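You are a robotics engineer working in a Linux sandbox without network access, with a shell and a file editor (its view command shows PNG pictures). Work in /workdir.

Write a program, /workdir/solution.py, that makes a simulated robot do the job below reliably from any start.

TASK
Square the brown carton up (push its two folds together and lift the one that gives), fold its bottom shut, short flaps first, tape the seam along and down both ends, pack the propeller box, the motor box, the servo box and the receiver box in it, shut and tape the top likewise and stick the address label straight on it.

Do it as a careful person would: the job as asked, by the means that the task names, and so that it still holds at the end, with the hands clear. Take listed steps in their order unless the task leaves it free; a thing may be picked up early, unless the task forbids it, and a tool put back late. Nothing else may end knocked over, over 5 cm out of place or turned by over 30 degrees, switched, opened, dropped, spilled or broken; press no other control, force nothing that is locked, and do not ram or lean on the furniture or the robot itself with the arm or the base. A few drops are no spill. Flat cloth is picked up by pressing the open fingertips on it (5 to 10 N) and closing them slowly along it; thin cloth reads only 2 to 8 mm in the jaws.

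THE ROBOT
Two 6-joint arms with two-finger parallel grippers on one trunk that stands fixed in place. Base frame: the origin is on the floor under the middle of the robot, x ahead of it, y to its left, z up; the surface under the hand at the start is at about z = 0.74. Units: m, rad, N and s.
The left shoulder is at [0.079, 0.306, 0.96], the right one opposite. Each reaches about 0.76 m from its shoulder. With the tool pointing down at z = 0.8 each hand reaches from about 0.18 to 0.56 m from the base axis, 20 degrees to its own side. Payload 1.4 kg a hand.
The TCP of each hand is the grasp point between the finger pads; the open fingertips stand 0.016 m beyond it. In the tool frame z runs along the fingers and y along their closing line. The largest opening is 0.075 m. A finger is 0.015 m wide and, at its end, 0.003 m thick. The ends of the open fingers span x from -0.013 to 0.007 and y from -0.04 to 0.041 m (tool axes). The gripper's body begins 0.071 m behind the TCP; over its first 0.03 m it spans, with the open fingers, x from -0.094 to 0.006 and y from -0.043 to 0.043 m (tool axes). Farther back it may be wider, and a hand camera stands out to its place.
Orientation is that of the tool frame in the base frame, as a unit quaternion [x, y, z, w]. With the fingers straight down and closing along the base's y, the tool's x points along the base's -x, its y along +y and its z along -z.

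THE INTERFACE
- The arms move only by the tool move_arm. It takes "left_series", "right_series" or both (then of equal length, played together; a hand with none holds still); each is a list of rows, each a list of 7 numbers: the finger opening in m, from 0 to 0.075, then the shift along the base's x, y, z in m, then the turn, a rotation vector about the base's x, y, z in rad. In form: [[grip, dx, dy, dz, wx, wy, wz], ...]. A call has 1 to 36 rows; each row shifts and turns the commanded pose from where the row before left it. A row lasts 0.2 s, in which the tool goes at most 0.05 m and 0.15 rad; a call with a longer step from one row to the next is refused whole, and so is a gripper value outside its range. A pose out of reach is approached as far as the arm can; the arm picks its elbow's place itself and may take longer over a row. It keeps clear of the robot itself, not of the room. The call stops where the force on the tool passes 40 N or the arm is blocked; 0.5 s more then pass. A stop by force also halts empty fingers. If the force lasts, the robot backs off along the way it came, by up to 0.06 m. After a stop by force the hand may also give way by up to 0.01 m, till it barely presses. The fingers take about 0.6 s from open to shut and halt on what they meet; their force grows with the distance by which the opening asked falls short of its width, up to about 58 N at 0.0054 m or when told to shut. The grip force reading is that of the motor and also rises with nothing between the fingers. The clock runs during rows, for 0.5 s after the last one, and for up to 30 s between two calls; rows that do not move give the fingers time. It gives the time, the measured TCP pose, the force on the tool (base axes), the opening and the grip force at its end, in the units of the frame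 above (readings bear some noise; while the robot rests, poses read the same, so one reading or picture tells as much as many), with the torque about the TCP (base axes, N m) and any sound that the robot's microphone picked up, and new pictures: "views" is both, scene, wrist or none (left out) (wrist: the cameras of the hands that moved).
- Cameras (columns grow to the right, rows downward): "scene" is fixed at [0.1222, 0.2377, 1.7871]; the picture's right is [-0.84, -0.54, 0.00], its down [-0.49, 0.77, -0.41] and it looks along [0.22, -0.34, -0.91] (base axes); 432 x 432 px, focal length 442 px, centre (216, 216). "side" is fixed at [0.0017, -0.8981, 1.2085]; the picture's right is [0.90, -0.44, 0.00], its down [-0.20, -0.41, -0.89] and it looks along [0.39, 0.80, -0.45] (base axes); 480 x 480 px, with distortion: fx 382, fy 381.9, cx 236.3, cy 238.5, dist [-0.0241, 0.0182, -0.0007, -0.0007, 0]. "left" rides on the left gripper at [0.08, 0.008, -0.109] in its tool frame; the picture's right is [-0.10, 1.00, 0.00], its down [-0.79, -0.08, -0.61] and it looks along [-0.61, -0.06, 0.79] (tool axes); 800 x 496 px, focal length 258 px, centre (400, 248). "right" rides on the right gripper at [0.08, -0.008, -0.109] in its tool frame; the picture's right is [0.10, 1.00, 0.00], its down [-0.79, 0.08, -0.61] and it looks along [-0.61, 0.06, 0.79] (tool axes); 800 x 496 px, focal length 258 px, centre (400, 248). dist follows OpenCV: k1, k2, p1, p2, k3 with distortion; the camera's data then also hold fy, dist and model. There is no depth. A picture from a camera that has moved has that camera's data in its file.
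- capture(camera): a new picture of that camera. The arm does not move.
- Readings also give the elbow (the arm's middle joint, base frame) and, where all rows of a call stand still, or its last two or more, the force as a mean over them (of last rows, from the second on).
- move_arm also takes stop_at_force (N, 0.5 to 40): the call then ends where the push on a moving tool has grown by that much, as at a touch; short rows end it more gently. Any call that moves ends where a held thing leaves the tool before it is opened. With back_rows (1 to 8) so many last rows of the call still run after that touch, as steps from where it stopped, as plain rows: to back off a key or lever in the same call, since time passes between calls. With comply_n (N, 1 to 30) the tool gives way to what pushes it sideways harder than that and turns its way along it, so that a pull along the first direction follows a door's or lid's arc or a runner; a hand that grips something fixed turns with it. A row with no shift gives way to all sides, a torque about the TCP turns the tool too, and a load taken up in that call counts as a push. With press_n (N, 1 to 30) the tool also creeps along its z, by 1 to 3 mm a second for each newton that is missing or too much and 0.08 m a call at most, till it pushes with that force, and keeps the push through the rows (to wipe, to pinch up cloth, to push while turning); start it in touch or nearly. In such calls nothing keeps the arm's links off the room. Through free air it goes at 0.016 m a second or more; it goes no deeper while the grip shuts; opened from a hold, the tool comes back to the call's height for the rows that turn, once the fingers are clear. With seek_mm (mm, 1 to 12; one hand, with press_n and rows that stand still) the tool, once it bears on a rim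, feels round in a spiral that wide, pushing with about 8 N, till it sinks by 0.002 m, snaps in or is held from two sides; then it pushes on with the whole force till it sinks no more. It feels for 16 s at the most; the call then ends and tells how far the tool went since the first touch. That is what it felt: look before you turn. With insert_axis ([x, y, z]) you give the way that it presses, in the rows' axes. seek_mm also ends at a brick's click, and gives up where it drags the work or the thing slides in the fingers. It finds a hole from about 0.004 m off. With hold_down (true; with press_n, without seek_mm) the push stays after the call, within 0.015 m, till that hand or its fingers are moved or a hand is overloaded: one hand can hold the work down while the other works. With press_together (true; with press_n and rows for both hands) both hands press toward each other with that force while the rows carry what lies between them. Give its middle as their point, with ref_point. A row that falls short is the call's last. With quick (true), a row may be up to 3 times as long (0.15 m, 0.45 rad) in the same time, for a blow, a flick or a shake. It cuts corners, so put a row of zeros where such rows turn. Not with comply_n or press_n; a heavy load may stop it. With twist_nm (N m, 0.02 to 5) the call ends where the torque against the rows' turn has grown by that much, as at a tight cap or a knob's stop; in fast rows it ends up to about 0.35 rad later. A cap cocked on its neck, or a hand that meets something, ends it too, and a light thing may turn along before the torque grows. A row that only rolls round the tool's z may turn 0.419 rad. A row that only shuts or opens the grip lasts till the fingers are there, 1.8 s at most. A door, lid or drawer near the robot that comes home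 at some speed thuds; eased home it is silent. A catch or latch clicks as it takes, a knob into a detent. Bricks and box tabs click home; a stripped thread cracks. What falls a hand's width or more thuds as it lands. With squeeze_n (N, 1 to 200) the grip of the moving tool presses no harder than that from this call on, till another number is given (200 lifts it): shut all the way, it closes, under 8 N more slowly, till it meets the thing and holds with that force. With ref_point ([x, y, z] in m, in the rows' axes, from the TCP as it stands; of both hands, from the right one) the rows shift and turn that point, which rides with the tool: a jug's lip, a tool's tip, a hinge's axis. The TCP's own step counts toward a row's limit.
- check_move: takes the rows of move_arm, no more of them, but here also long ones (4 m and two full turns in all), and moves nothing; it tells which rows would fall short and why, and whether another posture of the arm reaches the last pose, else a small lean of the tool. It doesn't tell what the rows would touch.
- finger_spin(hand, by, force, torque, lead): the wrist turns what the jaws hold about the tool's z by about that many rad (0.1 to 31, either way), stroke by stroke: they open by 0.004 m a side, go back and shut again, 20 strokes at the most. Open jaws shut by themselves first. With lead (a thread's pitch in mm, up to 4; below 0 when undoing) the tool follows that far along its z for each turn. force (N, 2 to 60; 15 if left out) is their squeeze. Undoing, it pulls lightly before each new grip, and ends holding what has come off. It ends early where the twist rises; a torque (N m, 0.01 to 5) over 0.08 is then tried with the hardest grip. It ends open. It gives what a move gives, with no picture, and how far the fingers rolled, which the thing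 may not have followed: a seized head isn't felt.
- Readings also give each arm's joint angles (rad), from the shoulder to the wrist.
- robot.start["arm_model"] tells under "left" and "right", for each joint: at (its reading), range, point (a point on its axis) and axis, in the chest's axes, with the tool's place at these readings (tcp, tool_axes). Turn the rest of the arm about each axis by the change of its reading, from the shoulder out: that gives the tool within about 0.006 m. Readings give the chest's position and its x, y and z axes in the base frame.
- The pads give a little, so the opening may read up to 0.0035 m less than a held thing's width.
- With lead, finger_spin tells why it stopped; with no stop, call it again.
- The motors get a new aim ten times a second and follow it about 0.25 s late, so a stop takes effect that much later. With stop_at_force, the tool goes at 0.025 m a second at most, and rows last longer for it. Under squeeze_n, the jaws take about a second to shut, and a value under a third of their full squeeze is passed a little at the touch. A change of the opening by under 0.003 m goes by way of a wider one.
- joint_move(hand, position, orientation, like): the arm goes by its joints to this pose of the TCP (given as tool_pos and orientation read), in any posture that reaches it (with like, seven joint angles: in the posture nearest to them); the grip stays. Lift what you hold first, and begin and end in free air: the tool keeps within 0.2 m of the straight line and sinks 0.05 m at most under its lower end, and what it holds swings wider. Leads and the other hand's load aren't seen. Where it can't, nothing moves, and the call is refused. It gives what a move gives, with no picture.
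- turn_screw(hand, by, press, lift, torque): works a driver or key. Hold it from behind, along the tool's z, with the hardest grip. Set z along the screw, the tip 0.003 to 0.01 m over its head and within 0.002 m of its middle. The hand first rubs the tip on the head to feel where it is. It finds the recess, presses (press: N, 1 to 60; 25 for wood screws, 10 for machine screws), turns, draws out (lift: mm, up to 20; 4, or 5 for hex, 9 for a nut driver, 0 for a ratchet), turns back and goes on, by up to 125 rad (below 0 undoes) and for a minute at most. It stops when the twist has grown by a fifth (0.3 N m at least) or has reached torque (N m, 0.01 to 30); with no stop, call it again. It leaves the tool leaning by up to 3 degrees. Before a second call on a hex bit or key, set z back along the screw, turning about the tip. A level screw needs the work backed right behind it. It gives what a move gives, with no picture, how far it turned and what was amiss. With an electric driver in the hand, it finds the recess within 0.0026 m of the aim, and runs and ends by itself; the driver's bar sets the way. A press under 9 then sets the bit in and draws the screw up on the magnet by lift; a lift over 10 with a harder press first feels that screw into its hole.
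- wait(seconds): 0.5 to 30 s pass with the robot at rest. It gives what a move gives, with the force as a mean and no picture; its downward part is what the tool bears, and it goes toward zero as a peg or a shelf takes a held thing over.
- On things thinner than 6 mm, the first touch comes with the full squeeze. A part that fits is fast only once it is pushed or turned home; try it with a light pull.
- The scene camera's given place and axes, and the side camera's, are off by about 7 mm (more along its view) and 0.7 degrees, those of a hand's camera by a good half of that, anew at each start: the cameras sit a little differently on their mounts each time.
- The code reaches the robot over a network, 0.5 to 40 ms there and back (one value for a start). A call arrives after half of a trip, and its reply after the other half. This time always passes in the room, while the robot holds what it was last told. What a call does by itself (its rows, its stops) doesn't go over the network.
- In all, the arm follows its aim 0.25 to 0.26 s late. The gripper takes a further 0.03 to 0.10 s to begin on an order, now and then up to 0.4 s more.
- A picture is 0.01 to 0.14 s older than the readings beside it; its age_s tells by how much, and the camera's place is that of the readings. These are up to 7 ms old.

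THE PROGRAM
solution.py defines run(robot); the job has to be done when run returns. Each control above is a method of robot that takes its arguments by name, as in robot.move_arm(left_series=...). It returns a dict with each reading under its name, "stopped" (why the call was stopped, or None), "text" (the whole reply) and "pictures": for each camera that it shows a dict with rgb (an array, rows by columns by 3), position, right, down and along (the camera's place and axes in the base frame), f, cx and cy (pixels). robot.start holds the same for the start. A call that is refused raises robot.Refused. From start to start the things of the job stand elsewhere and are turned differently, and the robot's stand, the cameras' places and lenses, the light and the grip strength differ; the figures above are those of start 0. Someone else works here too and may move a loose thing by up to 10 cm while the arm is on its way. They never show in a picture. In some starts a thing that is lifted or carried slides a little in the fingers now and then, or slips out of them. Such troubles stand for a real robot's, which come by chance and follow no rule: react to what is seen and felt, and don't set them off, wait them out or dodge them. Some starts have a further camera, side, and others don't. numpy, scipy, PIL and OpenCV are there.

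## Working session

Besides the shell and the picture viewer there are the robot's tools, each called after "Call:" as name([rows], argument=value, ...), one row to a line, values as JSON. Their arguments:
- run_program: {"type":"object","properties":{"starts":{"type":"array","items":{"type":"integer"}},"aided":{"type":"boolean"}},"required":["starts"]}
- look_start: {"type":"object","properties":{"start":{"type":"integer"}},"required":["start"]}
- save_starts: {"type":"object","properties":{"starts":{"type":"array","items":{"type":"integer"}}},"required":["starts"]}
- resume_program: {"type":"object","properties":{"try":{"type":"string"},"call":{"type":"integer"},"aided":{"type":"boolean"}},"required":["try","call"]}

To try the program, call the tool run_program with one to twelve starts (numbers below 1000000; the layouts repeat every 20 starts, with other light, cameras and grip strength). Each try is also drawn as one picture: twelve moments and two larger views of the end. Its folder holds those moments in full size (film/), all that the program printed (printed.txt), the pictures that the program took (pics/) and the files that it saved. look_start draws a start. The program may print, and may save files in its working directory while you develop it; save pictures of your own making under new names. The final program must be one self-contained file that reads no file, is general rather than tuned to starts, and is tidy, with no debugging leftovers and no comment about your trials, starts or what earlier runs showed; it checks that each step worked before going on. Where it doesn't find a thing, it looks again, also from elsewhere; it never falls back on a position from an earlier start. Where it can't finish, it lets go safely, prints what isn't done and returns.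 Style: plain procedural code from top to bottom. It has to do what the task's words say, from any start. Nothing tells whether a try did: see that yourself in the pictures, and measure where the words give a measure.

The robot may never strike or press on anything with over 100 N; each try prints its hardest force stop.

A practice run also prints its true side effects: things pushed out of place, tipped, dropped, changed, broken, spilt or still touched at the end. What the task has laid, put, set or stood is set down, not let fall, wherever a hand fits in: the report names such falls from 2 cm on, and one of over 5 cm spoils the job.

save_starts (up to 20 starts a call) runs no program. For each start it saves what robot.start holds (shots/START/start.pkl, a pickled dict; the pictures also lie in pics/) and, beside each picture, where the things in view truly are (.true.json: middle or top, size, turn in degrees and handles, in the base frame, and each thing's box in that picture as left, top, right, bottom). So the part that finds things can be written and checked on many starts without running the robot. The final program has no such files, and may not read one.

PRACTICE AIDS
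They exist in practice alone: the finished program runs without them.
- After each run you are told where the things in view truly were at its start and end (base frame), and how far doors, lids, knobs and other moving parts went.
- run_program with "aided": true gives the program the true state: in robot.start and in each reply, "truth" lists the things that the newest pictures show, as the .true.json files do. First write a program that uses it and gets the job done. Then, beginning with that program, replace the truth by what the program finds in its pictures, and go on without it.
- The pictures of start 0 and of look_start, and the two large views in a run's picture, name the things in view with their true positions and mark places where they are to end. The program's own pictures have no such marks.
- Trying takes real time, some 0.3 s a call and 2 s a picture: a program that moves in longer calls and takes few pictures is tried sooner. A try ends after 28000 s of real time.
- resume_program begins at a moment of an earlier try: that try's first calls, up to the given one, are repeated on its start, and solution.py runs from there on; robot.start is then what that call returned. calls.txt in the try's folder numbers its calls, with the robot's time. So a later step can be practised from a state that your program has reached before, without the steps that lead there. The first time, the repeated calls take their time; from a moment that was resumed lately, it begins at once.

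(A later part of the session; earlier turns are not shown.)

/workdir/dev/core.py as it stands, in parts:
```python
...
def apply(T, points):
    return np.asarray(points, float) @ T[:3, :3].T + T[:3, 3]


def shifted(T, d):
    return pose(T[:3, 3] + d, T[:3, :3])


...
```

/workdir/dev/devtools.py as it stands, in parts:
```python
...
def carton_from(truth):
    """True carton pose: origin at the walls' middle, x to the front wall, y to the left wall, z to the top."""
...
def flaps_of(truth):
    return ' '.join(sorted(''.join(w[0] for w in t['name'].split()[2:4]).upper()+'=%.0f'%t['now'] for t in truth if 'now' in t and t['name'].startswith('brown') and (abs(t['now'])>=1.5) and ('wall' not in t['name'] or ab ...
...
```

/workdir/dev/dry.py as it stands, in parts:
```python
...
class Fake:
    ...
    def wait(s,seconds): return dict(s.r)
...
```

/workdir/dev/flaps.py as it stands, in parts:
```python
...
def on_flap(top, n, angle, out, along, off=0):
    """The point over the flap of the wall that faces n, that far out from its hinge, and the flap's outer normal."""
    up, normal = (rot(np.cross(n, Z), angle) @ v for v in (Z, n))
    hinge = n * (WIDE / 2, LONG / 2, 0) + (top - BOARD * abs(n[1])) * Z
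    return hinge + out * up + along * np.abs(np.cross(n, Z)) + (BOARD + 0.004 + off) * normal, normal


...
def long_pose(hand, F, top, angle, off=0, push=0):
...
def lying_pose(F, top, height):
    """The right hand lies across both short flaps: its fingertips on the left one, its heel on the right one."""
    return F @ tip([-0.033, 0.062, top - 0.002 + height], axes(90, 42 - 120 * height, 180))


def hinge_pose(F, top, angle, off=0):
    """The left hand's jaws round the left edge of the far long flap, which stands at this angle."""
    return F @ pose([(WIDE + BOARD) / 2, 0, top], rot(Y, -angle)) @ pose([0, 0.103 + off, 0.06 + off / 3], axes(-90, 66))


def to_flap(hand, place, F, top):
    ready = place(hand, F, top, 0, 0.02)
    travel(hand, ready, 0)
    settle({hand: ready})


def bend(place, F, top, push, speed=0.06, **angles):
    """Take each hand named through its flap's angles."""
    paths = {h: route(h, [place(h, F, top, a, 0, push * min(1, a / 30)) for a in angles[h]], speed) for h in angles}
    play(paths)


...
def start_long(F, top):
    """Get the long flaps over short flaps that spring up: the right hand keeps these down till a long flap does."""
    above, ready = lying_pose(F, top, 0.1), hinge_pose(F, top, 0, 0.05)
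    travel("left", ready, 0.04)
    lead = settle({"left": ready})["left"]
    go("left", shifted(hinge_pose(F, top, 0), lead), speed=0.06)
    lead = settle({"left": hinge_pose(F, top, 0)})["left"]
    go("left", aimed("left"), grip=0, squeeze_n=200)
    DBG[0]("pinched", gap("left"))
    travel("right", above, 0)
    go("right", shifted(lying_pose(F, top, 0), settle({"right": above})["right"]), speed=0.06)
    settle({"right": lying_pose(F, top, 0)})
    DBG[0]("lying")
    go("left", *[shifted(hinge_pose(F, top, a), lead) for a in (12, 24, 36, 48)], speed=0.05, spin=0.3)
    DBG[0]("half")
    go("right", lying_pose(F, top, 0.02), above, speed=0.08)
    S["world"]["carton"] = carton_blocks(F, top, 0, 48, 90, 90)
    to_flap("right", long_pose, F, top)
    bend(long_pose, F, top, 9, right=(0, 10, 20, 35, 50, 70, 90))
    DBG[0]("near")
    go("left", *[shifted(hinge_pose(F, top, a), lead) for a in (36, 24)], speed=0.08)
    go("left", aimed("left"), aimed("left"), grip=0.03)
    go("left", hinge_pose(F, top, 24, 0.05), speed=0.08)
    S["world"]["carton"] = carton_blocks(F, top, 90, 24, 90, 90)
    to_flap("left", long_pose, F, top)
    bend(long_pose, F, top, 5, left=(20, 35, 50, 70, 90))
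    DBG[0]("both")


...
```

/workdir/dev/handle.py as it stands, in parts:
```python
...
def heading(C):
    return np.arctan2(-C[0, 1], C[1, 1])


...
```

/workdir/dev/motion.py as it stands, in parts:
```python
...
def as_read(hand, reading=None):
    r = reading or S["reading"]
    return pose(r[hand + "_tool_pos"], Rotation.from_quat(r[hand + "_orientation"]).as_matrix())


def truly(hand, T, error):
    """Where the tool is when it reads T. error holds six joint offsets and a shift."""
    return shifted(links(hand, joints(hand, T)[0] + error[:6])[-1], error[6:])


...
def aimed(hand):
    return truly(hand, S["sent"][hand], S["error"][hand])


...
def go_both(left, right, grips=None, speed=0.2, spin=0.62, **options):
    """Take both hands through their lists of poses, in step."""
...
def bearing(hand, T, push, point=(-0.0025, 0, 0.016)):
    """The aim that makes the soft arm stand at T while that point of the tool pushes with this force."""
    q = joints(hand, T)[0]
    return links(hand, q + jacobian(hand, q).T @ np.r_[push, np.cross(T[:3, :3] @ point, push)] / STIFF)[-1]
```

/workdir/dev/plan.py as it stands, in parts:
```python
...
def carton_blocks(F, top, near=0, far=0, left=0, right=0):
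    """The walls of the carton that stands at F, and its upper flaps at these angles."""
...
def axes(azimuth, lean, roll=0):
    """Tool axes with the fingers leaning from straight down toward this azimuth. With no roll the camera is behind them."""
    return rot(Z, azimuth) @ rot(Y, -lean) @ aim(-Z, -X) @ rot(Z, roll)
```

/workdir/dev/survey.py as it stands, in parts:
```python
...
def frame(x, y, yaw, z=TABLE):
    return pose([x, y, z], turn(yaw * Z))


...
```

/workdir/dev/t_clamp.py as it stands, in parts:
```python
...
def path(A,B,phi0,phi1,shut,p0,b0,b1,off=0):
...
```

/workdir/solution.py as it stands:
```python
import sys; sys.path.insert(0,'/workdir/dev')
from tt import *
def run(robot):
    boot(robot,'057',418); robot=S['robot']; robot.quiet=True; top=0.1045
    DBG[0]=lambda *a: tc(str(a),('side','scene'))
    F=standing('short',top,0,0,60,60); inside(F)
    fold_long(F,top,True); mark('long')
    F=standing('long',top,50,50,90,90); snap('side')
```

```bash
cd /workdir; python3 - <<'E'
import re
s=open('dev/flaps.py').read()
s=s.replace("F @ tip([-0.033, 0.062, top - 0.002 + height], axes(90, 42 - 120 * height, 180))","F @ tip([-0.026, 0.062, top - 0.002 + height], axes(79, 42 - 120 * height, 180))")
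s=s.replace("axes(-90, 66))","axes(-90, 62))")
s=s.replace('''def to_flap(hand, place, F, top):
    ready = place(hand, F, top, 0, 0.02)''','''def to_flap(hand, place, F, top, angle=0):
    ready = place(hand, F, top, angle, 0.02)''')
a=s.index('    go("left", *[shifted(hinge_pose(F, top, a), lead) for a in (12, 24, 36, 48)]')
s=s[:a]+'''    go("left", *[shifted(hinge_pose(F, top, a), lead) for a in (12, 24, 35)], speed=0.05, spin=0.3)
    DBG[0]("half")
    go("right", lying_pose(F, top, 0.02), above, speed=0.08)
    DBG[0]("lifted")
    S["world"]["carton"] = carton_blocks(F, top, 0, 40, 90, 90)
    to_flap("right", long_pose, F, top)
    go("left", *[shifted(hinge_pose(F, top, a), lead) for a in (50, 65)], speed=0.05, spin=0.3)
    DBG[0]("far")
    S["reading"] = S["robot"].wait(seconds=10)
    go("left", *[shifted(hinge_pose(F, top, a), lead) for a in (50, 38)], speed=0.08)
    go("left", aimed("left"), aimed("left"), grip=0.03)
    go("left", shifted(hinge_pose(F, top, 38, 0.05), lead), speed=0.08)
    DBG[0]("let go")
    to_flap("left", long_pose, F, top, 20)
    DBG[0]("ready")
    go_both(*[[long_pose(h, F, top, a, 0, min(5, a / 6)) for a in angles] for h, angles in (("left", (20, 35, 50, 70, 90)), ("right", (0, 5, 10, 12, 14)))], speed=0.06)
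    DBG[0]("one")
    bend(long_pose, F, top, 5, right=(20, 35, 50, 70, 90))
    DBG[0]("both")


def fold_long(F, top, hold):
    if hold:
        start_long(F, top)
    else:
        for hand in HANDS[::-1]:
            to_flap(hand, long_pose, F, top)
        bend(long_pose, F, top, 5, **{h: (0, 10, 20, 35, 50, 70, 90) for h in HANDS})
    S["reading"] = S["robot"].wait(seconds=25)
    bend(long_pose, F, top, 0, 0.09, **{h: (75, 60, 45, 30) for h in HANDS})
    S["world"]["carton"] = carton_blocks(F, top, 50, 50, 90, 90)
'''
open('dev/flaps.py','w').write(s)
E
python3 dev/dry.py 057 418
```

```text
   tight travel to_flap start_long {'left room': '0.01'}
dry run ok, t = 740.0
```

Call:
resume_program(try="057_start2", call=418, aided=true)

```text
start 2: the program ran to its end; ended at 789 s after 51 calls; force stops 0; side effects: none; picture: runs/059_start2/film.png
truly, at the start (base frame, m): brown carton middle [0.401, -0.038, 0.742], turned -103.0 degrees; propeller box middle [0.577, -0.165, 0.757], turned -105.0 degrees; brown carton inside top [0.357, -0.029, 0.828], turned -103.0 degrees; motor box middle [0.305, 0.18, 0.76], turned 82.0 degrees; servo box middle [0.456, 0.267, 0.758], turned -66.0 degrees; receiver box middle [0.465, 0.155, 0.753], turned 115.0 degrees; address label middle [0.581, 0.193, 0.815], turned -103.0 degrees; brown carton back bottom flap middle [0.272, -0.184, 0.752], turned to 0.0 degrees (shut 90.0, open 0.0); brown carton back wall middle [0.364, -0.204, 0.752], turned to 178.0 degrees (shut 90.0, open 0.0); brown carton front bottom flap middle [0.309, -0.018, 0.742], turned to 0.0 degrees (shut 90.0, open 0.0); brown carton right bottom flap middle [0.268, -0.219, 0.745], turned to -0.0 degrees (shut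 90.0, open 0.0); brown carton left bottom flap middle [0.321, 0.016, 0.749], turned to 0.0 degrees (shut 90.0, open 0.0); brown carton right wall middle [0.356, -0.239, 0.745], turned to 2.0 degrees (shut 90.0, open 0.0); brown carton left wall middle [0.409, -0.004, 0.749], turned to 2.0 degrees (shut 90.0, open 0.0); brown carton back top flap middle [0.455, -0.225, 0.752], turned to 0.0 degrees (shut 90.0, open 0.0); brown carton front top flap middle [0.493, -0.059, 0.742], turned to 0.0 degrees (shut 90.0, open 0.0)
truly, at the end (base frame, m): brown carton middle [0.499, -0.097, 0.792], turned -66.0 degrees; propeller box middle [0.448, -0.093, 0.764], turned 116.0 degrees; servo box middle [0.392, -0.134, 0.815], turned -62.0 degrees; receiver box middle [0.444, -0.102, 0.794], turned -65.0 degrees; address label middle [0.581, 0.193, 0.815], turned -103.0 degrees; brown carton left top flap middle [0.389, -0.062, 0.841], turned to 87.7 degrees (shut 90.0, open 0.0); brown carton back top flap middle [0.354, -0.165, 0.884], turned to 18.4 degrees (shut 90.0, open 0.0); brown carton front top flap middle [0.473, -0.109, 0.876], turned to 41.3 degrees (shut 90.0, open 0.0); brown carton left wall middle [0.371, -0.023, 0.792], turned to 88.9 degrees (shut 90.0, open 0.0); brown carton back wall middle [0.342, -0.171, 0.792], turned to 91.1 degrees (shut 90.0, open 0.0); brown carton right top flap middle [0.452, -0.206, 0.843], turned to 85.4 degrees (shut 90.0, open 0.0); brown carton front bottom flap middle [0.46, -0.115, 0.742], turned to 90.0 degrees (shut 90.0, open 0.0); brown carton back bottom flap middle [0.381, -0.153, 0.742], turned to 90.0 degrees (shut 90.0, open 0.0); brown carton right bottom flap middle [0.452, -0.206, 0.745], turned to 89.7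 degrees (shut 90.0, open 0.0); brown carton right wall middle [0.47, -0.245, 0.792], turned to 88.9 degrees (shut 90.0, open 0.0); label feeder middle [0.607, 0.187, 0.777], turned -103.0 degrees
truly, parts that move: brown carton back bottom flap turns from 90 (shut) to 0 (open) degrees: 0 at the start, 0 to 90 on the way, 90 at the end; brown carton back wall turns from 90 (shut) to 0 (open) degrees: 178 at the start, 91.1 to 178 on the way, 91.1 at the end; brown carton front bottom flap turns from 90 (shut) to 0 (open) degrees: 0 at the start, 0 to 90 on the way, 90 at the end; brown carton right bottom flap turns from 90 (shut) to 0 (open) degrees: -0 at the start, -0 to 89.7 on the way, 89.7 at the end; brown carton left bottom flap turns from 90 (shut) to 0 (open) degrees: 0 at the start, 0 to 0 on the way, 0 at the end; brown carton right wall turns from 90 (shut) to 0 (open) degrees: 2 at the start, 2 to 88.9 on the way, 88.9 at the end; brown carton left wall turns from 90 (shut) to 0 (open) degrees: 2 at the start, 2 to 88.9 on the way, 88.9 at the end; brown carton back top flap turns from 90 (shut) to 0 (open) degrees: 0 at the start, -0.6 to 35.9 on the way, 18.4 at the end
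```

```bash
cd /workdir; cat dev/mont.py; dev/V 4 400 side:120,100,400,380
```

```text
"""mont.py RUN cols width item...  item = number[:x0,y0,x1,y1] ; wrist pictures are turned by 180 degrees"""
import sys,glob
from PIL import Image, ImageDraw
run=sorted(glob.glob(f'/workdir/runs/{int(sys.argv[1]):03d}_*'))[0] if sys.argv[1].isdigit() else sorted(glob.glob('/workdir/runs/*'))[-1]
cols=int(sys.argv[2]); W=int(sys.argv[3]); ims=[]
items=sys.argv[4:]
if len(items)==1 and items[0].split(':')[0] in('scene','side','left','right','all'):
    cam,_,cr=items[0].partition(':')
    items=[f.split('/')[-1][:-4]+':'+cr for f in sorted(glob.glob(run+'/p[0-9]*.png')) if (cam=='all' or cam in f.split('/')[-1]) and 'p000' not in f]
for it in items:
    n,_,crop=it.partition(':')
    fs=sorted(glob.glob(f'{run}/p{int(n):03d}_*.png')) if n.isdigit() else sorted(glob.glob(f'{run}/pics/{n}*.png')+glob.glob(f'{run}/{n}*.png'))
    for f in fs:
        im=Image.open(f).convert('RGB')
        if im.width==800: im=im.rotate(180)
        if crop: im=im.crop([int(v) for v in crop.split(',')])
        im=im.resize((W,int(im.height*W/im.width)),Image.LANCZOS)
        ImageDraw.Draw(im).text((3,3),f.split('/')[-1][:-4],fill=(255,255,0)); ims.append(im)
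ims=ims or [Image.new("RGB",(W,20))]
rows=[ims[i:i+cols] for i in range(0,len(ims),cols)]
M=Image.new('RGB',(W*cols,sum(max(i.height for i in r) for r in rows))); y=0
for r in rows:
    for k,i in enumerate(r): M.paste(i,(k*W,y))
    y+=max(i.height for i in r)
M.save('/workdir/tmp/m.png'); print(M.size)
resumed; off by [array([ 0.1,  0. , -0.1]), array([ 0. , -0.1,  0.1])]
       short at [ 0.366 -0.153  0.052] yaw 25.3 phi 0.1 side -0.1 BB=90 BW=92 FB=90 FT=-2 LT=54 LW=88 RB=90 RT=77 RW=88
       propeller box [42. 26. 24.] 90 0
       receiver box [35. 20. 54.] -90 0
       ('pinched', 0.0025) at [ 0.362 -0.156  0.052] yaw 25.8 phi 0.1 side -0.1 BB=90 BW=92 FB=90 LT=54 LW=88 RB=90 RT=77 RW=88
       ('lying',) at [ 0.362 -0.156  0.052] yaw 25.8 phi 0.1 side -0.1 BB=90 BW=92 FB=90 LT=90 LW=88 RB=90 RT=96 RW=88
       ('half',) at [ 0.363 -0.157  0.052] yaw 25.7 phi 0.1 side -0.1 BB=90 BW=92 FB=90 FT=32 LT=90 LW=88 RB=90 RT=96 RW=88
       ('lifted',) at [ 0.363 -0.157  0.052] yaw 25.7 phi 0.1 side -0.1 BB=90 BW=92 FB=90 FT=32 LT=88 LW=88 RB=90 RT=82 RW=88
       ('far',) at [ 0.363 -0.159  0.052] yaw 24.8 phi 0.1 side -0.2 BB=90 BW=92 FT=62 LT=89 LW=88 RB=90 RT=87 RW=88
       ('let go',) at [ 0.37  -0.153  0.052] yaw 27.0 phi 0.0 side -0.1 BB=90 BW=92 FB=90 FT=35 LT=89 LW=88 RB=90 RT=83 RW=88
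       ('ready',) at [ 0.37  -0.153  0.052] yaw 27.0 phi 0.0 side -0.1 BB=90 BW=92 FB=90 FT=35 LT=89 LW=88 RB=90 RT=83 RW=88
       ('one',) at [ 0.365 -0.155  0.052] yaw 29.4 phi 0.2 side -0.1 BB=90 BT=2 BW=92 FT=42 LT=89 LW=88 RB=90 RT=84 RW=88
       ('both',) at [ 0.397 -0.138  0.052] yaw 19.6 phi 0.0 side -0.1 BT=36 FT=74 LT=89 RB=90 RT=88
== MARK long call 467 wall 129
       long at [ 0.42  -0.134  0.052] yaw 24.5 phi 0.0 side -0.0 BB=90 BT=18 FB=90 FT=41 LT=88 RB=90 RT=85
(1600, 1200)
```

View /workdir/tmp/m.png

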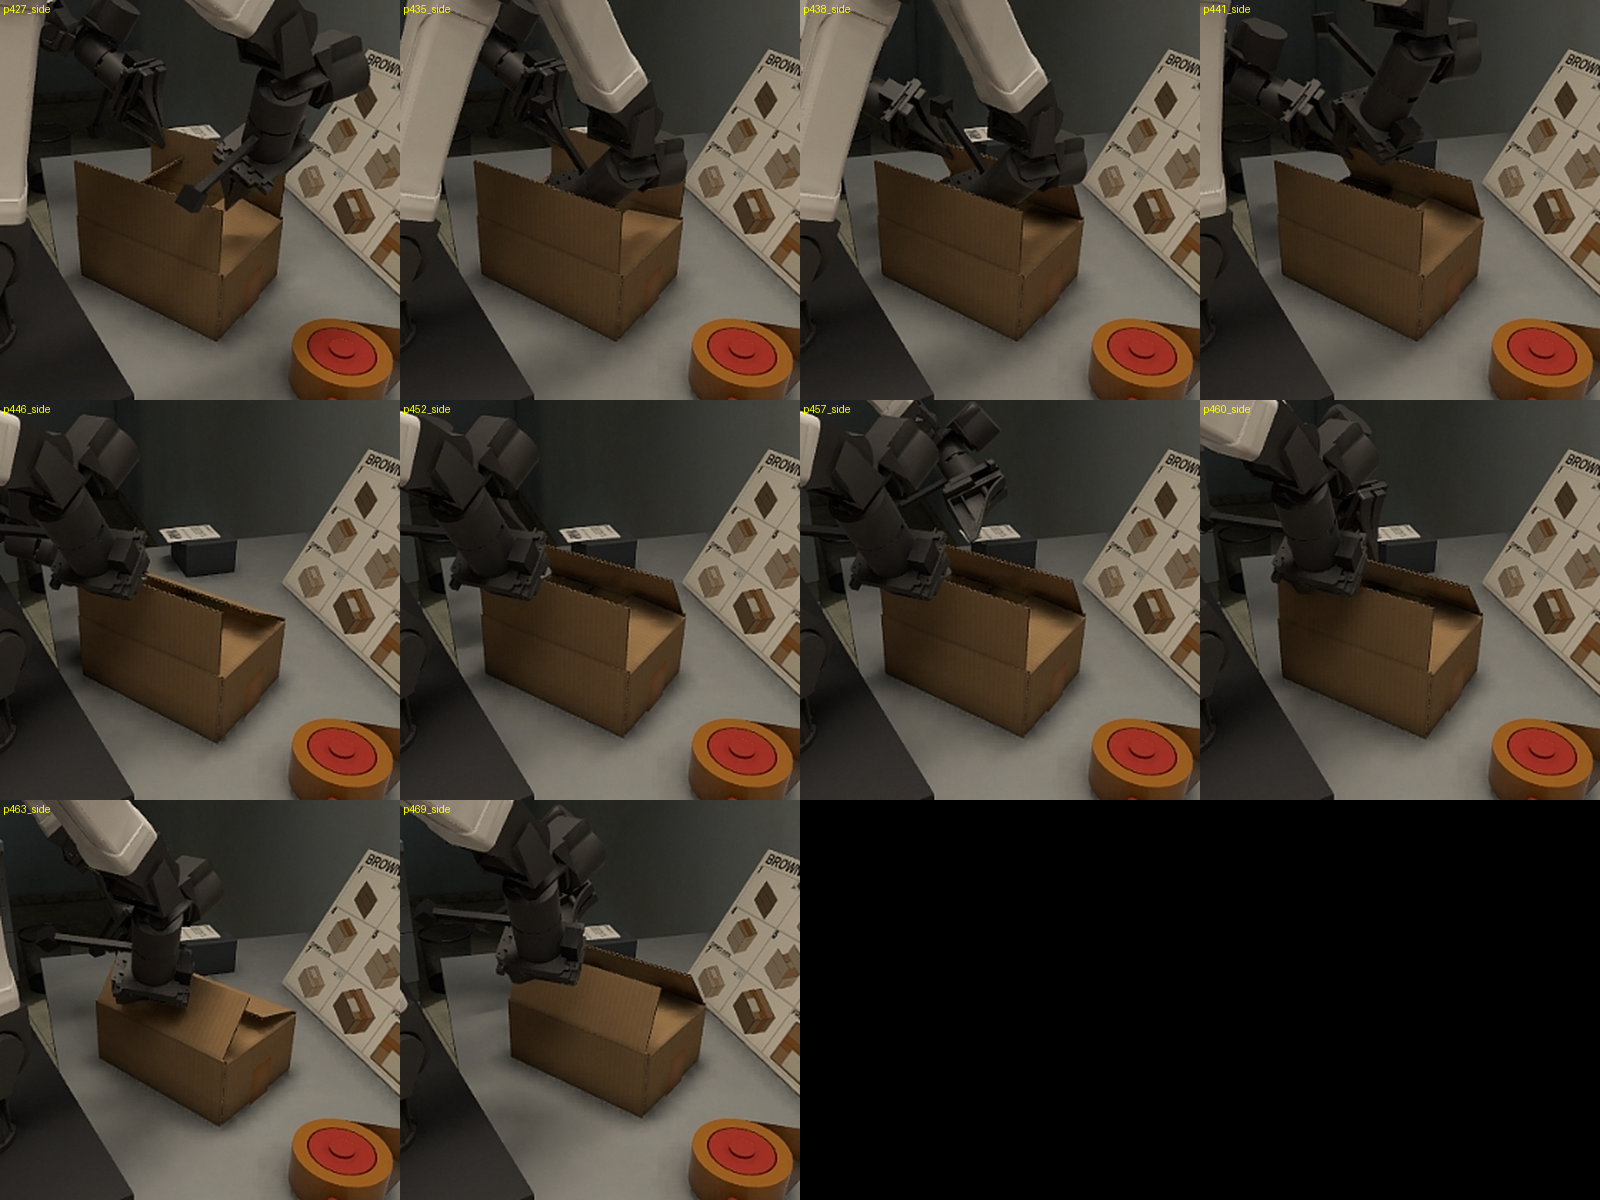

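```bash
cd /workdir; grep -h "LB=" runs/04[0-9]*/log.txt runs/05*/log.txt | tail -5 | cut -c1-200; cat dev/t_log.py dev/t_box.py
```

```text
       [1.   0.01] [[-1, 4, 2], [3, -1, -1]] at [ 0.349 -0.111  0.056] yaw 15.5 phi 2.1 side 0.5 BB=90 BW=92 FB=90 LB=90 LW=88 RB=90 RW=88
       [1. 0.] [[9, 3, 1], [-9, 2, -1]] at [ 0.348 -0.113  0.052] yaw 17.8 phi 0.0 side 0.0 BB=90 BW=92 FB=90 LB=90 LW=88 RB=90 RW=88
       upright at [ 0.348 -0.114  0.052] yaw 17.7 phi 0.1 side -0.1 BB=90 BW=92 LB=90 LW=88 RB=90 RW=88
       taped at [ 0.385 -0.177  0.136] yaw 31.1 phi 179.8 side 0.1 BB=90 FB=90 LB=90 RB=92 RW=88
       lying at [ 0.377 -0.177  0.088] yaw 9.7 phi 270.0 side -0.7 BB=90 BW=92 FB=90 LB=90 LW=88 RB=91 RW=88
import sys,pickle,glob
sys.path.insert(0,'/workdir/dev')
from devtools import *
run=sys.argv[1]; lo,hi=int(sys.argv[2]),int(sys.argv[3])
with open(sorted(glob.glob(f'/workdir/runs/{run}*'))[0]+'/log.pkl','rb') as f:
    while True:
        try: n,name,kw,e,s=pickle.load(f)
        except EOFError: break
        if not lo<=n<=hi or name=='capture': continue
        out=f"#{n} {name[:4]} t={e['t']} "
        for h in HANDS:
            T=truly(h,as_read(h,e),s['error'][h]); A=truly(h,s['sent'][h],s['error'][h])
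            out+=f"{h[0].upper()} tip={np.round(apply(T,[-0.0025,0,0.016])*1e3).astype(int)} e={np.round((T[:3,3]-A[:3,3])*1000).astype(int)} F={np.round(e[h+'_force']).astype(int)} "
        print(out,e.get('stopped') or '',e.get('heard') or '')
import pickle,glob,sys
from devtools import *
run,name,lo,hi=sys.argv[1],sys.argv[2],int(sys.argv[3]),int(sys.argv[4]); h=(sys.argv[5:] or ['right'])[0]
f=open(glob.glob(f'/workdir/runs/{run}*')[0]+'/log.pkl','rb')
while True:
    try: e=pickle.load(f)
    except EOFError: break
    if 'truth' in e[3] and lo<=e[0]<=hi and e[1]!='capture':
        T=truly(h,as_read(h,e[3]),e[4]['error'][h])
        for t in e[3]['truth']:
            if t['name'].startswith(name): print(e[0],e[3]['t'],t['centre'],t['yaw'],t['tilt'],'tcp',T[:3,3].round(3),'in tool',(apply(inv(T),t['centre'])*1e3).round(),e[3][h+'_finger_gap'],np.round(e[3][h+'_force']))
```

```bash
cd /workdir; python3 dev/t_log.py 059 440 467; python3 - <<'E'
import sys,pickle,glob
sys.path.insert(0,'/workdir/dev')
from tt import *
with open(glob.glob('/workdir/runs/059*')[0]+'/log.pkl','rb') as f:
    C=None
    while True:
        try: n,name,kw,e,s=pickle.load(f)
        except EOFError: break
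        if name=='capture' and n>445 and len(e['truth'])>8:
            C=carton_from(e['truth']); F=frame(*C[:2,3],heading(C))
            print(n,[np.round(apply(inv(F)@truly(h,as_read(h,last),s['error'][h]),[-0.0025,0,0.016])*1e3) for h in HANDS],flaps_of(e['truth']))
        if name!='capture': last=e
E
```

```text
#440 move t=723.7 L tip=[379 -53 891] e=[ 0 -3  1] F=[0 1 5] R tip=[ 317 -108  942] e=[ 1 -1 -1] F=[ 0  0 -1]   
#443 move t=728.4 L tip=[379 -53 891] e=[ 0 -3  1] F=[0 0 3] R tip=[ 232 -149  903] e=[-6 -2 -1] F=[2 0 0]   
#444 move t=729.3 L tip=[379 -53 891] e=[ 0 -3  1] F=[0 1 4] R tip=[ 241 -148  904] e=[-5 -3 -2] F=[2 0 1]   
#445 move t=732.0 L tip=[361 -62 868] e=[-1 -5  0] F=[-1  0  3] R tip=[ 242 -148  904] e=[-4 -3 -2] F=[ 0 -1  1]   
#448 wait t=742.6 L tip=[362 -62 868] e=[-1 -4  0] F=[ 0 -1  3] R tip=[ 242 -148  903] e=[-4 -3 -3] F=[-1 -1  0]   
#449 move t=744.2 L tip=[381 -50 890] e=[3 1 1] F=[-1  2 -1] R tip=[ 242 -148  903] e=[-4 -3 -3] F=[ 0 -2  1]   
#450 move t=745.3 L tip=[379 -51 888] e=[2 0 0] F=[ 0 -1 -3] R tip=[ 242 -148  903] e=[-4 -3 -3] F=[0 0 0]   
#451 move t=746.7 L tip=[350 -13 903] e=[ 4 -3  2] F=[ 0 -3 -1] R tip=[ 242 -148  903] e=[-4 -3 -3] F=[0 0 0]   
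#454 move t=752.4 L tip=[425 -51 908] e=[ 7  0 -2] F=[-3  2  0] R tip=[ 242 -148  903] e=[-4 -3 -3] F=[0 0 0]   
#455 move t=753.3 L tip=[415 -53 912] e=[ 4 -2 -1] F=[-4  1  0] R tip=[ 242 -148  903] e=[-4 -3 -3] F=[-1  0  0]   
#456 move t=754.0 L tip=[416 -51 911] e=[ 3 -1 -1] F=[-4  0  0] R tip=[ 242 -148  903] e=[-4 -3 -3] F=[0 0 1]   
#459 move t=757.4 L tip=[397 -84 870] e=[ 44 -17  31] F=[ 8  7 13] R tip=[ 258 -141  896] e=[-19 -10 -12] F=[-7 -4 -1]   
#462 move t=759.9 L tip=[358 -75 845] e=[ 7 -8  8] F=[0 0 4] R tip=[ 299 -109  852] e=[-10   8   9] F=[-5 -2 13]   
#465 wait t=785.6 L tip=[358 -76 845] e=[ 6 -8  8] F=[0 0 5] R tip=[ 299 -109  851] e=[-10   7   8] F=[-4 -1 11]   
#466 move t=787.8 L tip=[393 -63 895] e=[ 1  1 -5] F=[-3  2  0] R tip=[ 284 -127  899] e=[-1 -2 -1] F=[2 0 1]   
#467 wait t=788.8 L tip=[393 -64 898] e=[ 1  0 -2] F=[ 2 -1  1] R tip=[ 284 -127  899] e=[-1 -2 -1] F=[2 0 0]   
446 [array([ 39.,  88., 128.]), array([-105.,   61.,  164.])] BB=90 BW=92 FB=90 FT=62 LT=89 LW=88 RB=90 RT=87 RW=88
447 [array([ 39.,  88., 128.]), array([-105.,   61.,  164.])] BB=90 BW=92 FT=62 LT=89 LW=88 RB=90 RT=87 RW=88
452 [array([ 45., 134., 163.]), array([-113.,   63.,  163.])] BB=90 BW=92 FT=35 LT=89 LW=88 RB=90 RT=83 RW=88
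453 [array([ 46., 134., 163.]), array([-112.,   62.,  163.])] BB=90 BW=92 FB=90 FT=35 LT=89 LW=88 RB=90 RT=83 RW=88
457 [array([ 87.,  69., 171.]), array([-112.,   62.,  163.])] BB=90 BW=92 FB=90 FT=35 LT=89 LW=88 RB=90 RT=83 RW=88
458 [array([ 87.,  69., 171.]), array([-112.,   62.,  163.])] BB=90 BW=92 FB=90 FT=35 LT=89 LW=88 RB=90 RT=83 RW=88
460 [array([ 62.,  46., 130.]), array([-86.,  65., 156.])] BB=90 BT=2 BW=92 FB=90 FT=42 LT=89 LW=88 RB=90 RT=84 RW=88
461 [array([ 62.,  46., 130.]), array([-86.,  65., 156.])] BB=90 BT=2 BW=92 FT=42 LT=89 LW=88 RB=90 RT=84 RW=88
463 [array([-16.,  72., 105.]), array([-83.,  60., 112.])] BB=90 BT=36 FT=74 LT=89 RB=90 RT=88
464 [array([-16.,  72., 105.]), array([-83.,  60., 112.])] BT=36 FT=74 LT=89 RB=90 RT=88
468 [array([  4.,  75., 158.]), array([-121.,   63.,  159.])] BB=90 BT=18 FB=90 FT=41 LT=88 RB=90 RT=85
469 [array([  4.,  75., 158.]), array([-121.,   63.,  159.])] BB=90 BT=18 FB=90 FT=41 LT=88 RB=90 RT=85
```

```bash
cd /workdir; python3 dev/mont.py 059 3 530 458:120,60,330,270 461:120,60,330,270 464:120,60,330,270 457:150,100,340,290 460:150,100,340,290 463:150,100,340,290
```

```text
(1590, 1060)
```

View /workdir/tmp/m.png

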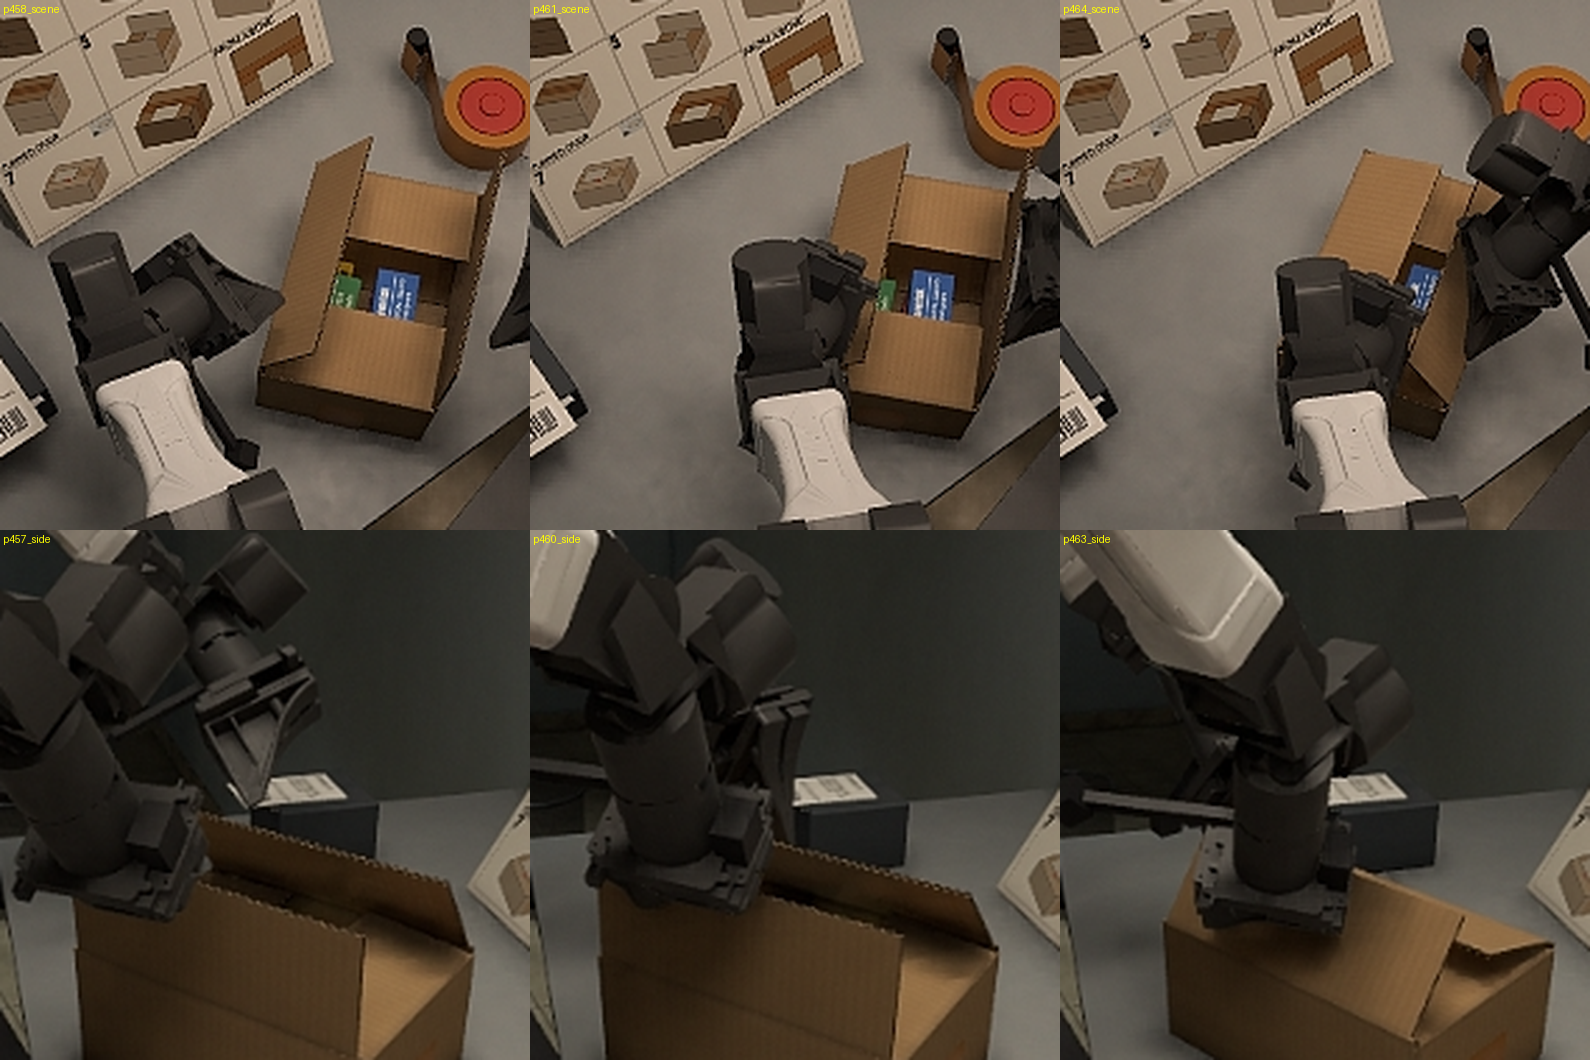

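```bash
cd /workdir; python3 - <<'E'
s=open('dev/flaps.py').read()
s=s.replace('''def to_flap(hand, place, F, top, angle=0):''','''def over_pose(hand, F, top, angle, off=0, push=0):
    """The right hand reaches over the near long flap and bears down on the far one."""
    return bearing(hand, F @ tip(on_flap(top, X, angle, 0.055, -0.06, off)[0], axes(60, 20)), -push * Z)


def to_flap(hand, place, F, top, angle=0):''')
a=s.index('    DBG[0]("lifted")')
b=s.index('def fold_long')
s=s[:a]+'''    go("left", *[shifted(hinge_pose(F, top, a), lead) for a in (50, 65)], speed=0.05, spin=0.3)
    S["world"]["carton"] = carton_blocks(F, top, 0, 65, 90, 90)
    to_flap("right", over_pose, F, top, 62)
    bend(over_pose, F, top, 1, right=(64,))
    DBG[0]("far")
    go("left", aimed("left"), aimed("left"), grip=0.022)
    go("left", shifted(hinge_pose(F, top, 65, 0.05), lead), speed=0.08)
    DBG[0]("let go")
    bend(over_pose, F, top, 8, right=(75, 90))
    S["world"]["carton"] = carton_blocks(F, top, 0, 90, 90, 90)
    to_flap("left", long_pose, F, top, 90)
    bend(long_pose, F, top, 12, left=(90,))
    DBG[0]("ready")
    go("right", over_pose("right", F, top, 90, 0.03), speed=0.08)
    to_flap("right", long_pose, F, top)
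    DBG[0]("one")
    bend(long_pose, F, top, 5, right=(0, 10, 20, 35, 50, 70, 90))
    DBG[0]("both")


'''+s[b:]
open('dev/flaps.py','w').write(s)
E
python3 dev/dry.py 057 418
```

```text
   tight travel to_flap start_long {'left room': '0.01'}
dry run ok, t = 747.3
```

Call:
resume_program(try="057_start2", call=418, aided=true)

```text
start 2: the program ran to its end; ended at 793 s after 57 calls; force stops 1, the hardest at 41 N; side effects: none; picture: runs/060_start2/film.png
truly, at the start (base frame, m): brown carton middle [0.401, -0.038, 0.742], turned -103.0 degrees; propeller box middle [0.577, -0.165, 0.757], turned -105.0 degrees; brown carton inside top [0.357, -0.029, 0.828], turned -103.0 degrees; motor box middle [0.305, 0.18, 0.76], turned 82.0 degrees; servo box middle [0.456, 0.267, 0.758], turned -66.0 degrees; receiver box middle [0.465, 0.155, 0.753], turned 115.0 degrees; address label middle [0.581, 0.193, 0.815], turned -103.0 degrees; brown carton back bottom flap middle [0.272, -0.184, 0.752], turned to 0.0 degrees (shut 90.0, open 0.0); brown carton back wall middle [0.364, -0.204, 0.752], turned to 178.0 degrees (shut 90.0, open 0.0); brown carton front bottom flap middle [0.309, -0.018, 0.742], turned to 0.0 degrees (shut 90.0, open 0.0); brown carton right bottom flap middle [0.268, -0.219, 0.745], turned to -0.0 degrees (shut 90.0, open 0.0); brown carton left bottom flap middle [0.321, 0.016, 0.749], turned to 0.0 degrees (shut 90.0, open 0.0); brown carton right wall middle [0.356, -0.239, 0.745], turned to 2.0 degrees (shut 90.0, open 0.0); brown carton left wall middle [0.409, -0.004, 0.749], turned to 2.0 degrees (shut 90.0, open 0.0); brown carton back top flap middle [0.455, -0.225, 0.752], turned to 0.0 degrees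 (shut 90.0, open 0.0); brown carton front top flap middle [0.493, -0.059, 0.742], turned to 0.0 degrees (shut 90.0, open 0.0)
truly, at the end (base frame, m): brown carton middle [0.442, -0.121, 0.792], turned -66.0 degrees; servo box middle [0.336, -0.158, 0.815], turned -62.0 degrees; receiver box middle [0.386, -0.126, 0.794], turned -65.0 degrees; address label middle [0.581, 0.193, 0.815], turned -103.0 degrees; brown carton back top flap middle [0.317, -0.184, 0.87], turned to 51.5 degrees (shut 90.0, open 0.0); brown carton left top flap middle [0.333, -0.087, 0.84], turned to 88.9 degrees (shut 90.0, open 0.0); brown carton front top flap middle [0.41, -0.135, 0.869], turned to 53.0 degrees (shut 90.0, open 0.0); brown carton left wall middle [0.314, -0.048, 0.792], turned to 87.7 degrees (shut 90.0, open 0.0); brown carton back wall middle [0.286, -0.197, 0.792], turned to 92.3 degrees (shut 90.0, open 0.0); brown carton right top flap middle [0.394, -0.232, 0.84], turned to 88.9 degrees (shut 90.0, open 0.0); brown carton front bottom flap middle [0.402, -0.138, 0.742], turned to 90.0 degrees (shut 90.0, open 0.0); brown carton right bottom flap middle [0.394, -0.232, 0.745], turned to 89.7 degrees (shut 90.0, open 0.0); brown carton right wall middle [0.413, -0.27, 0.792], turned to 87.7 degrees (shut 90.0, open 0.0); label feeder middle [0.607, 0.187, 0.777], turned -103.0 degrees; red tape gun middle [0.387, -0.451, 0.769], turned 21.0 degrees; carton leaflet middle [0.747, -0.203, 0.873], turned -103.0 degrees
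truly, parts that move: brown carton back bottom flap turns from 90 (shut) to 0 (open) degrees: 0 at the start, 0 to 90 on the way, 90 at the end; brown carton back wall turns from 90 (shut) to 0 (open) degrees: 178 at the start, 92.3 to 178 on the way, 92.3 at the end; brown carton front bottom flap turns from 90 (shut) to 0 (open) degrees: 0 at the start, 0 to 90 on the way, 90 at the end; brown carton right bottom flap turns from 90 (shut) to 0 (open) degrees: -0 at the start, -0 to 89.7 on the way, 89.7 at the end; brown carton left bottom flap turns from 90 (shut) to 0 (open) degrees: 0 at the start, 0 to 0 on the way, 0 at the end; brown carton right wall turns from 90 (shut) to 0 (open) degrees: 2 at the start, 2 to 87.7 on the way, 87.7 at the end; brown carton left wall turns from 90 (shut) to 0 (open) degrees: 2 at the start, 2 to 87.7 on the way, 87.7 at the end; brown carton back top flap turns from 90 (shut) to 0 (open) degrees: 0 at the start, -1.6 to 87.5 on the way, 51.5 at the end
```

```bash
cd /workdir; dev/V 4 400 side:120,100,400,380;  python3 dev/t_log.py 060 438 490
```

```text
resumed; off by [array([ 0.1,  0. , -0.1]), array([ 0. , -0.1,  0.1])]
       short at [ 0.366 -0.153  0.052] yaw 25.3 phi 0.1 side -0.1 BB=90 BW=92 FB=90 FT=-2 LT=54 LW=88 RB=90 RT=77 RW=88
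       propeller box [42. 26. 24.] 90 0
       receiver box [35. 20. 54.] -90 0
       ('pinched', 0.0024) at [ 0.363 -0.156  0.052] yaw 25.8 phi 0.1 side -0.1 BB=90 BW=92 FB=90 LT=54 LW=88 RB=90 RT=77 RW=88
#431 t=715.4 R e=[-6 -3 62] a=8.0 F=[-1  0 -1] g=0.0001  STOP row 6 (right hand): passed its limit at 41 N (the readings are from after the stop)
       ('lying',) at [ 0.359 -0.156  0.052] yaw 24.9 phi 0.1 side -0.1 BB=90 BT=-2 BW=92 FB=90 LT=90 LW=88 RB=90 RT=96 RW=88
       ('half',) at [ 0.364 -0.157  0.052] yaw 26.8 phi 0.1 side -0.1 BB=90 BT=-2 BW=92 FB=90 FT=31 LT=90 LW=88 RB=90 RT=96 RW=88
       ('far',) at [ 0.364 -0.16   0.052] yaw 24.9 phi 0.1 side -0.1 BB=90 BW=92 FT=62 LT=89 LW=88 RB=90 RT=87 RW=88
       ('let go',) at [ 0.364 -0.16   0.052] yaw 24.9 phi 0.1 side -0.1 BB=90 BW=92 FT=62 LT=89 LW=88 RB=90 RT=87 RW=88
       ('ready',) at [ 0.364 -0.16   0.052] yaw 24.9 phi 0.1 side -0.1 BB=90 BW=92 FT=90 LT=90 LW=88 RB=90 RT=90 RW=88
       ('one',) at [ 0.364 -0.16   0.052] yaw 24.9 phi 0.1 side -0.1 BB=90 BW=92 FT=90 LT=90 LW=88 RB=90 RT=90 RW=88
       ('both',) at [ 0.364 -0.159  0.052] yaw 24.9 phi 0.0 side 0.0 BT=86 BW=92 FT=90 LT=90 LW=88 RT=90 RW=88
== MARK long call 473 wall 111
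       long at [ 0.364 -0.159  0.052] yaw 24.8 phi 0.1 side 0.0 BT=52 BW=92 FB=90 FT=53 LT=89 LW=88 RB=90 RT=89 RW=88
(1600, 1200)
#440 move t=723.2 L tip=[379 -52 892] e=[-2 -1  0] F=[-2  1  5] R tip=[ 313 -109  942] e=[-3 -1  0] F=[ 0 -1 -2]   
#441 move t=725.8 L tip=[361 -62 869] e=[-3 -4 -1] F=[-1 -1  4] R tip=[ 312 -110  943] e=[-4 -2  1] F=[ 0  0 -1]   
#442 move t=731.9 L tip=[361 -62 869] e=[-3 -4 -1] F=[0 0 3] R tip=[ 434 -195  896] e=[-3 -8  2] F=[0 0 1]   
#443 move t=732.6 L tip=[361 -62 869] e=[-3 -4 -1] F=[-1  0  2] R tip=[ 437 -183  894] e=[-2 -5  1] F=[-4 -1  0]   
#444 move t=733.4 L tip=[361 -62 869] e=[-3 -4 -1] F=[0 0 2] R tip=[ 436 -184  894] e=[-3 -3  1] F=[-2  1 -1]   
#445 move t=734.1 L tip=[361 -62 869] e=[-3 -4 -1] F=[-1 -2  3] R tip=[ 436 -186  895] e=[-3 -3  1] F=[-3  0 -1]   
#446 move t=735.3 L tip=[361 -62 869] e=[-3 -3 -1] F=[-1 -1  2] R tip=[ 420 -192  876] e=[-7 -1  2] F=[2 1 4]   
#449 move t=736.5 L tip=[362 -60 868] e=[-2 -1 -2] F=[ 0 -1  1] R tip=[ 422 -192  876] e=[-5 -1  1] F=[3 1 5]   
#450 move t=737.9 L tip=[328 -20 869] e=[-1  0 -8] F=[ 1 -1 -2] R tip=[ 422 -192  876] e=[-5 -1  1] F=[2 1 4]   
#453 move t=739.4 L tip=[328 -20 871] e=[-1  0 -6] F=[ 1 -1 -2] R tip=[ 414 -196  850] e=[0 2 4] F=[1 1 5]   
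#454 move t=746.6 L tip=[353 -81 874] e=[-6 -1  2] F=[0 1 2] R tip=[ 414 -196  849] e=[0 2 4] F=[1 1 5]   
#455 move t=747.4 L tip=[362 -77 870] e=[-3  1  0] F=[-1  1  2] R tip=[ 414 -196  849] e=[0 2 4] F=[0 3 5]   
#456 move t=748.2 L tip=[360 -78 869] e=[-2  1 -2] F=[ 2 -1 -1] R tip=[ 414 -196  849] e=[0 2 4] F=[1 2 5]   
#457 move t=748.9 L tip=[360 -79 870] e=[-2  1 -4] F=[ 2 -1 -1] R tip=[ 414 -196  849] e=[0 2 4] F=[1 1 5]   
#458 move t=750.8 L tip=[352 -75 844] e=[ 13 -24  25] F=[-1  1 15] R tip=[ 410 -199  847] e=[-3 -1  2] F=[0 1 1]   
#461 move t=752.0 L tip=[352 -76 845] e=[ 13 -25  26] F=[-1  2 14] R tip=[ 417 -197  880] e=[-2 -3 -2] F=[ 1  0 -1]   
#462 move t=757.5 L tip=[352 -76 845] e=[ 13 -25  26] F=[-2  0 14] R tip=[ 228 -150  903] e=[-11  -3  -2] F=[1 0 1]   
#463 move t=758.2 L tip=[352 -76 845] e=[ 13 -25  26] F=[-1  1 14] R tip=[ 243 -150  904] e=[-7 -5 -2] F=[-1  1  1]   
#464 move t=759.0 L tip=[352 -76 845] e=[ 13 -25  26] F=[-2  1 14] R tip=[ 241 -145  906] e=[-5 -3  0] F=[2 0 1]   
#465 move t=759.7 L tip=[352 -76 845] e=[ 13 -25  26] F=[-1  0 14] R tip=[ 240 -146  905] e=[-5 -3  0] F=[2 0 1]   
#468 move t=763.2 L tip=[352 -76 845] e=[ 13 -25  26] F=[-1  1 15] R tip=[ 306 -118  847] e=[-4  0  5] F=[ 1 -4  7]   
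#471 wait t=788.9 L tip=[352 -76 845] e=[ 13 -25  26] F=[ 0  0 13] R tip=[ 306 -118  847] e=[-4  0  4] F=[-1 -2  4]   
#472 move t=791.5 L tip=[392 -61 896] e=[ 0  3 -4] F=[-3  1  1] R tip=[ 282 -127  901] e=[-3 -1  1] F=[2 0 1]   
#473 wait t=792.5 L tip=[391 -62 898] e=[-1  2 -3] F=[-4  2  0] R tip=[ 282 -127  901] e=[-3 -1  1] F=[1 1 0]   
```

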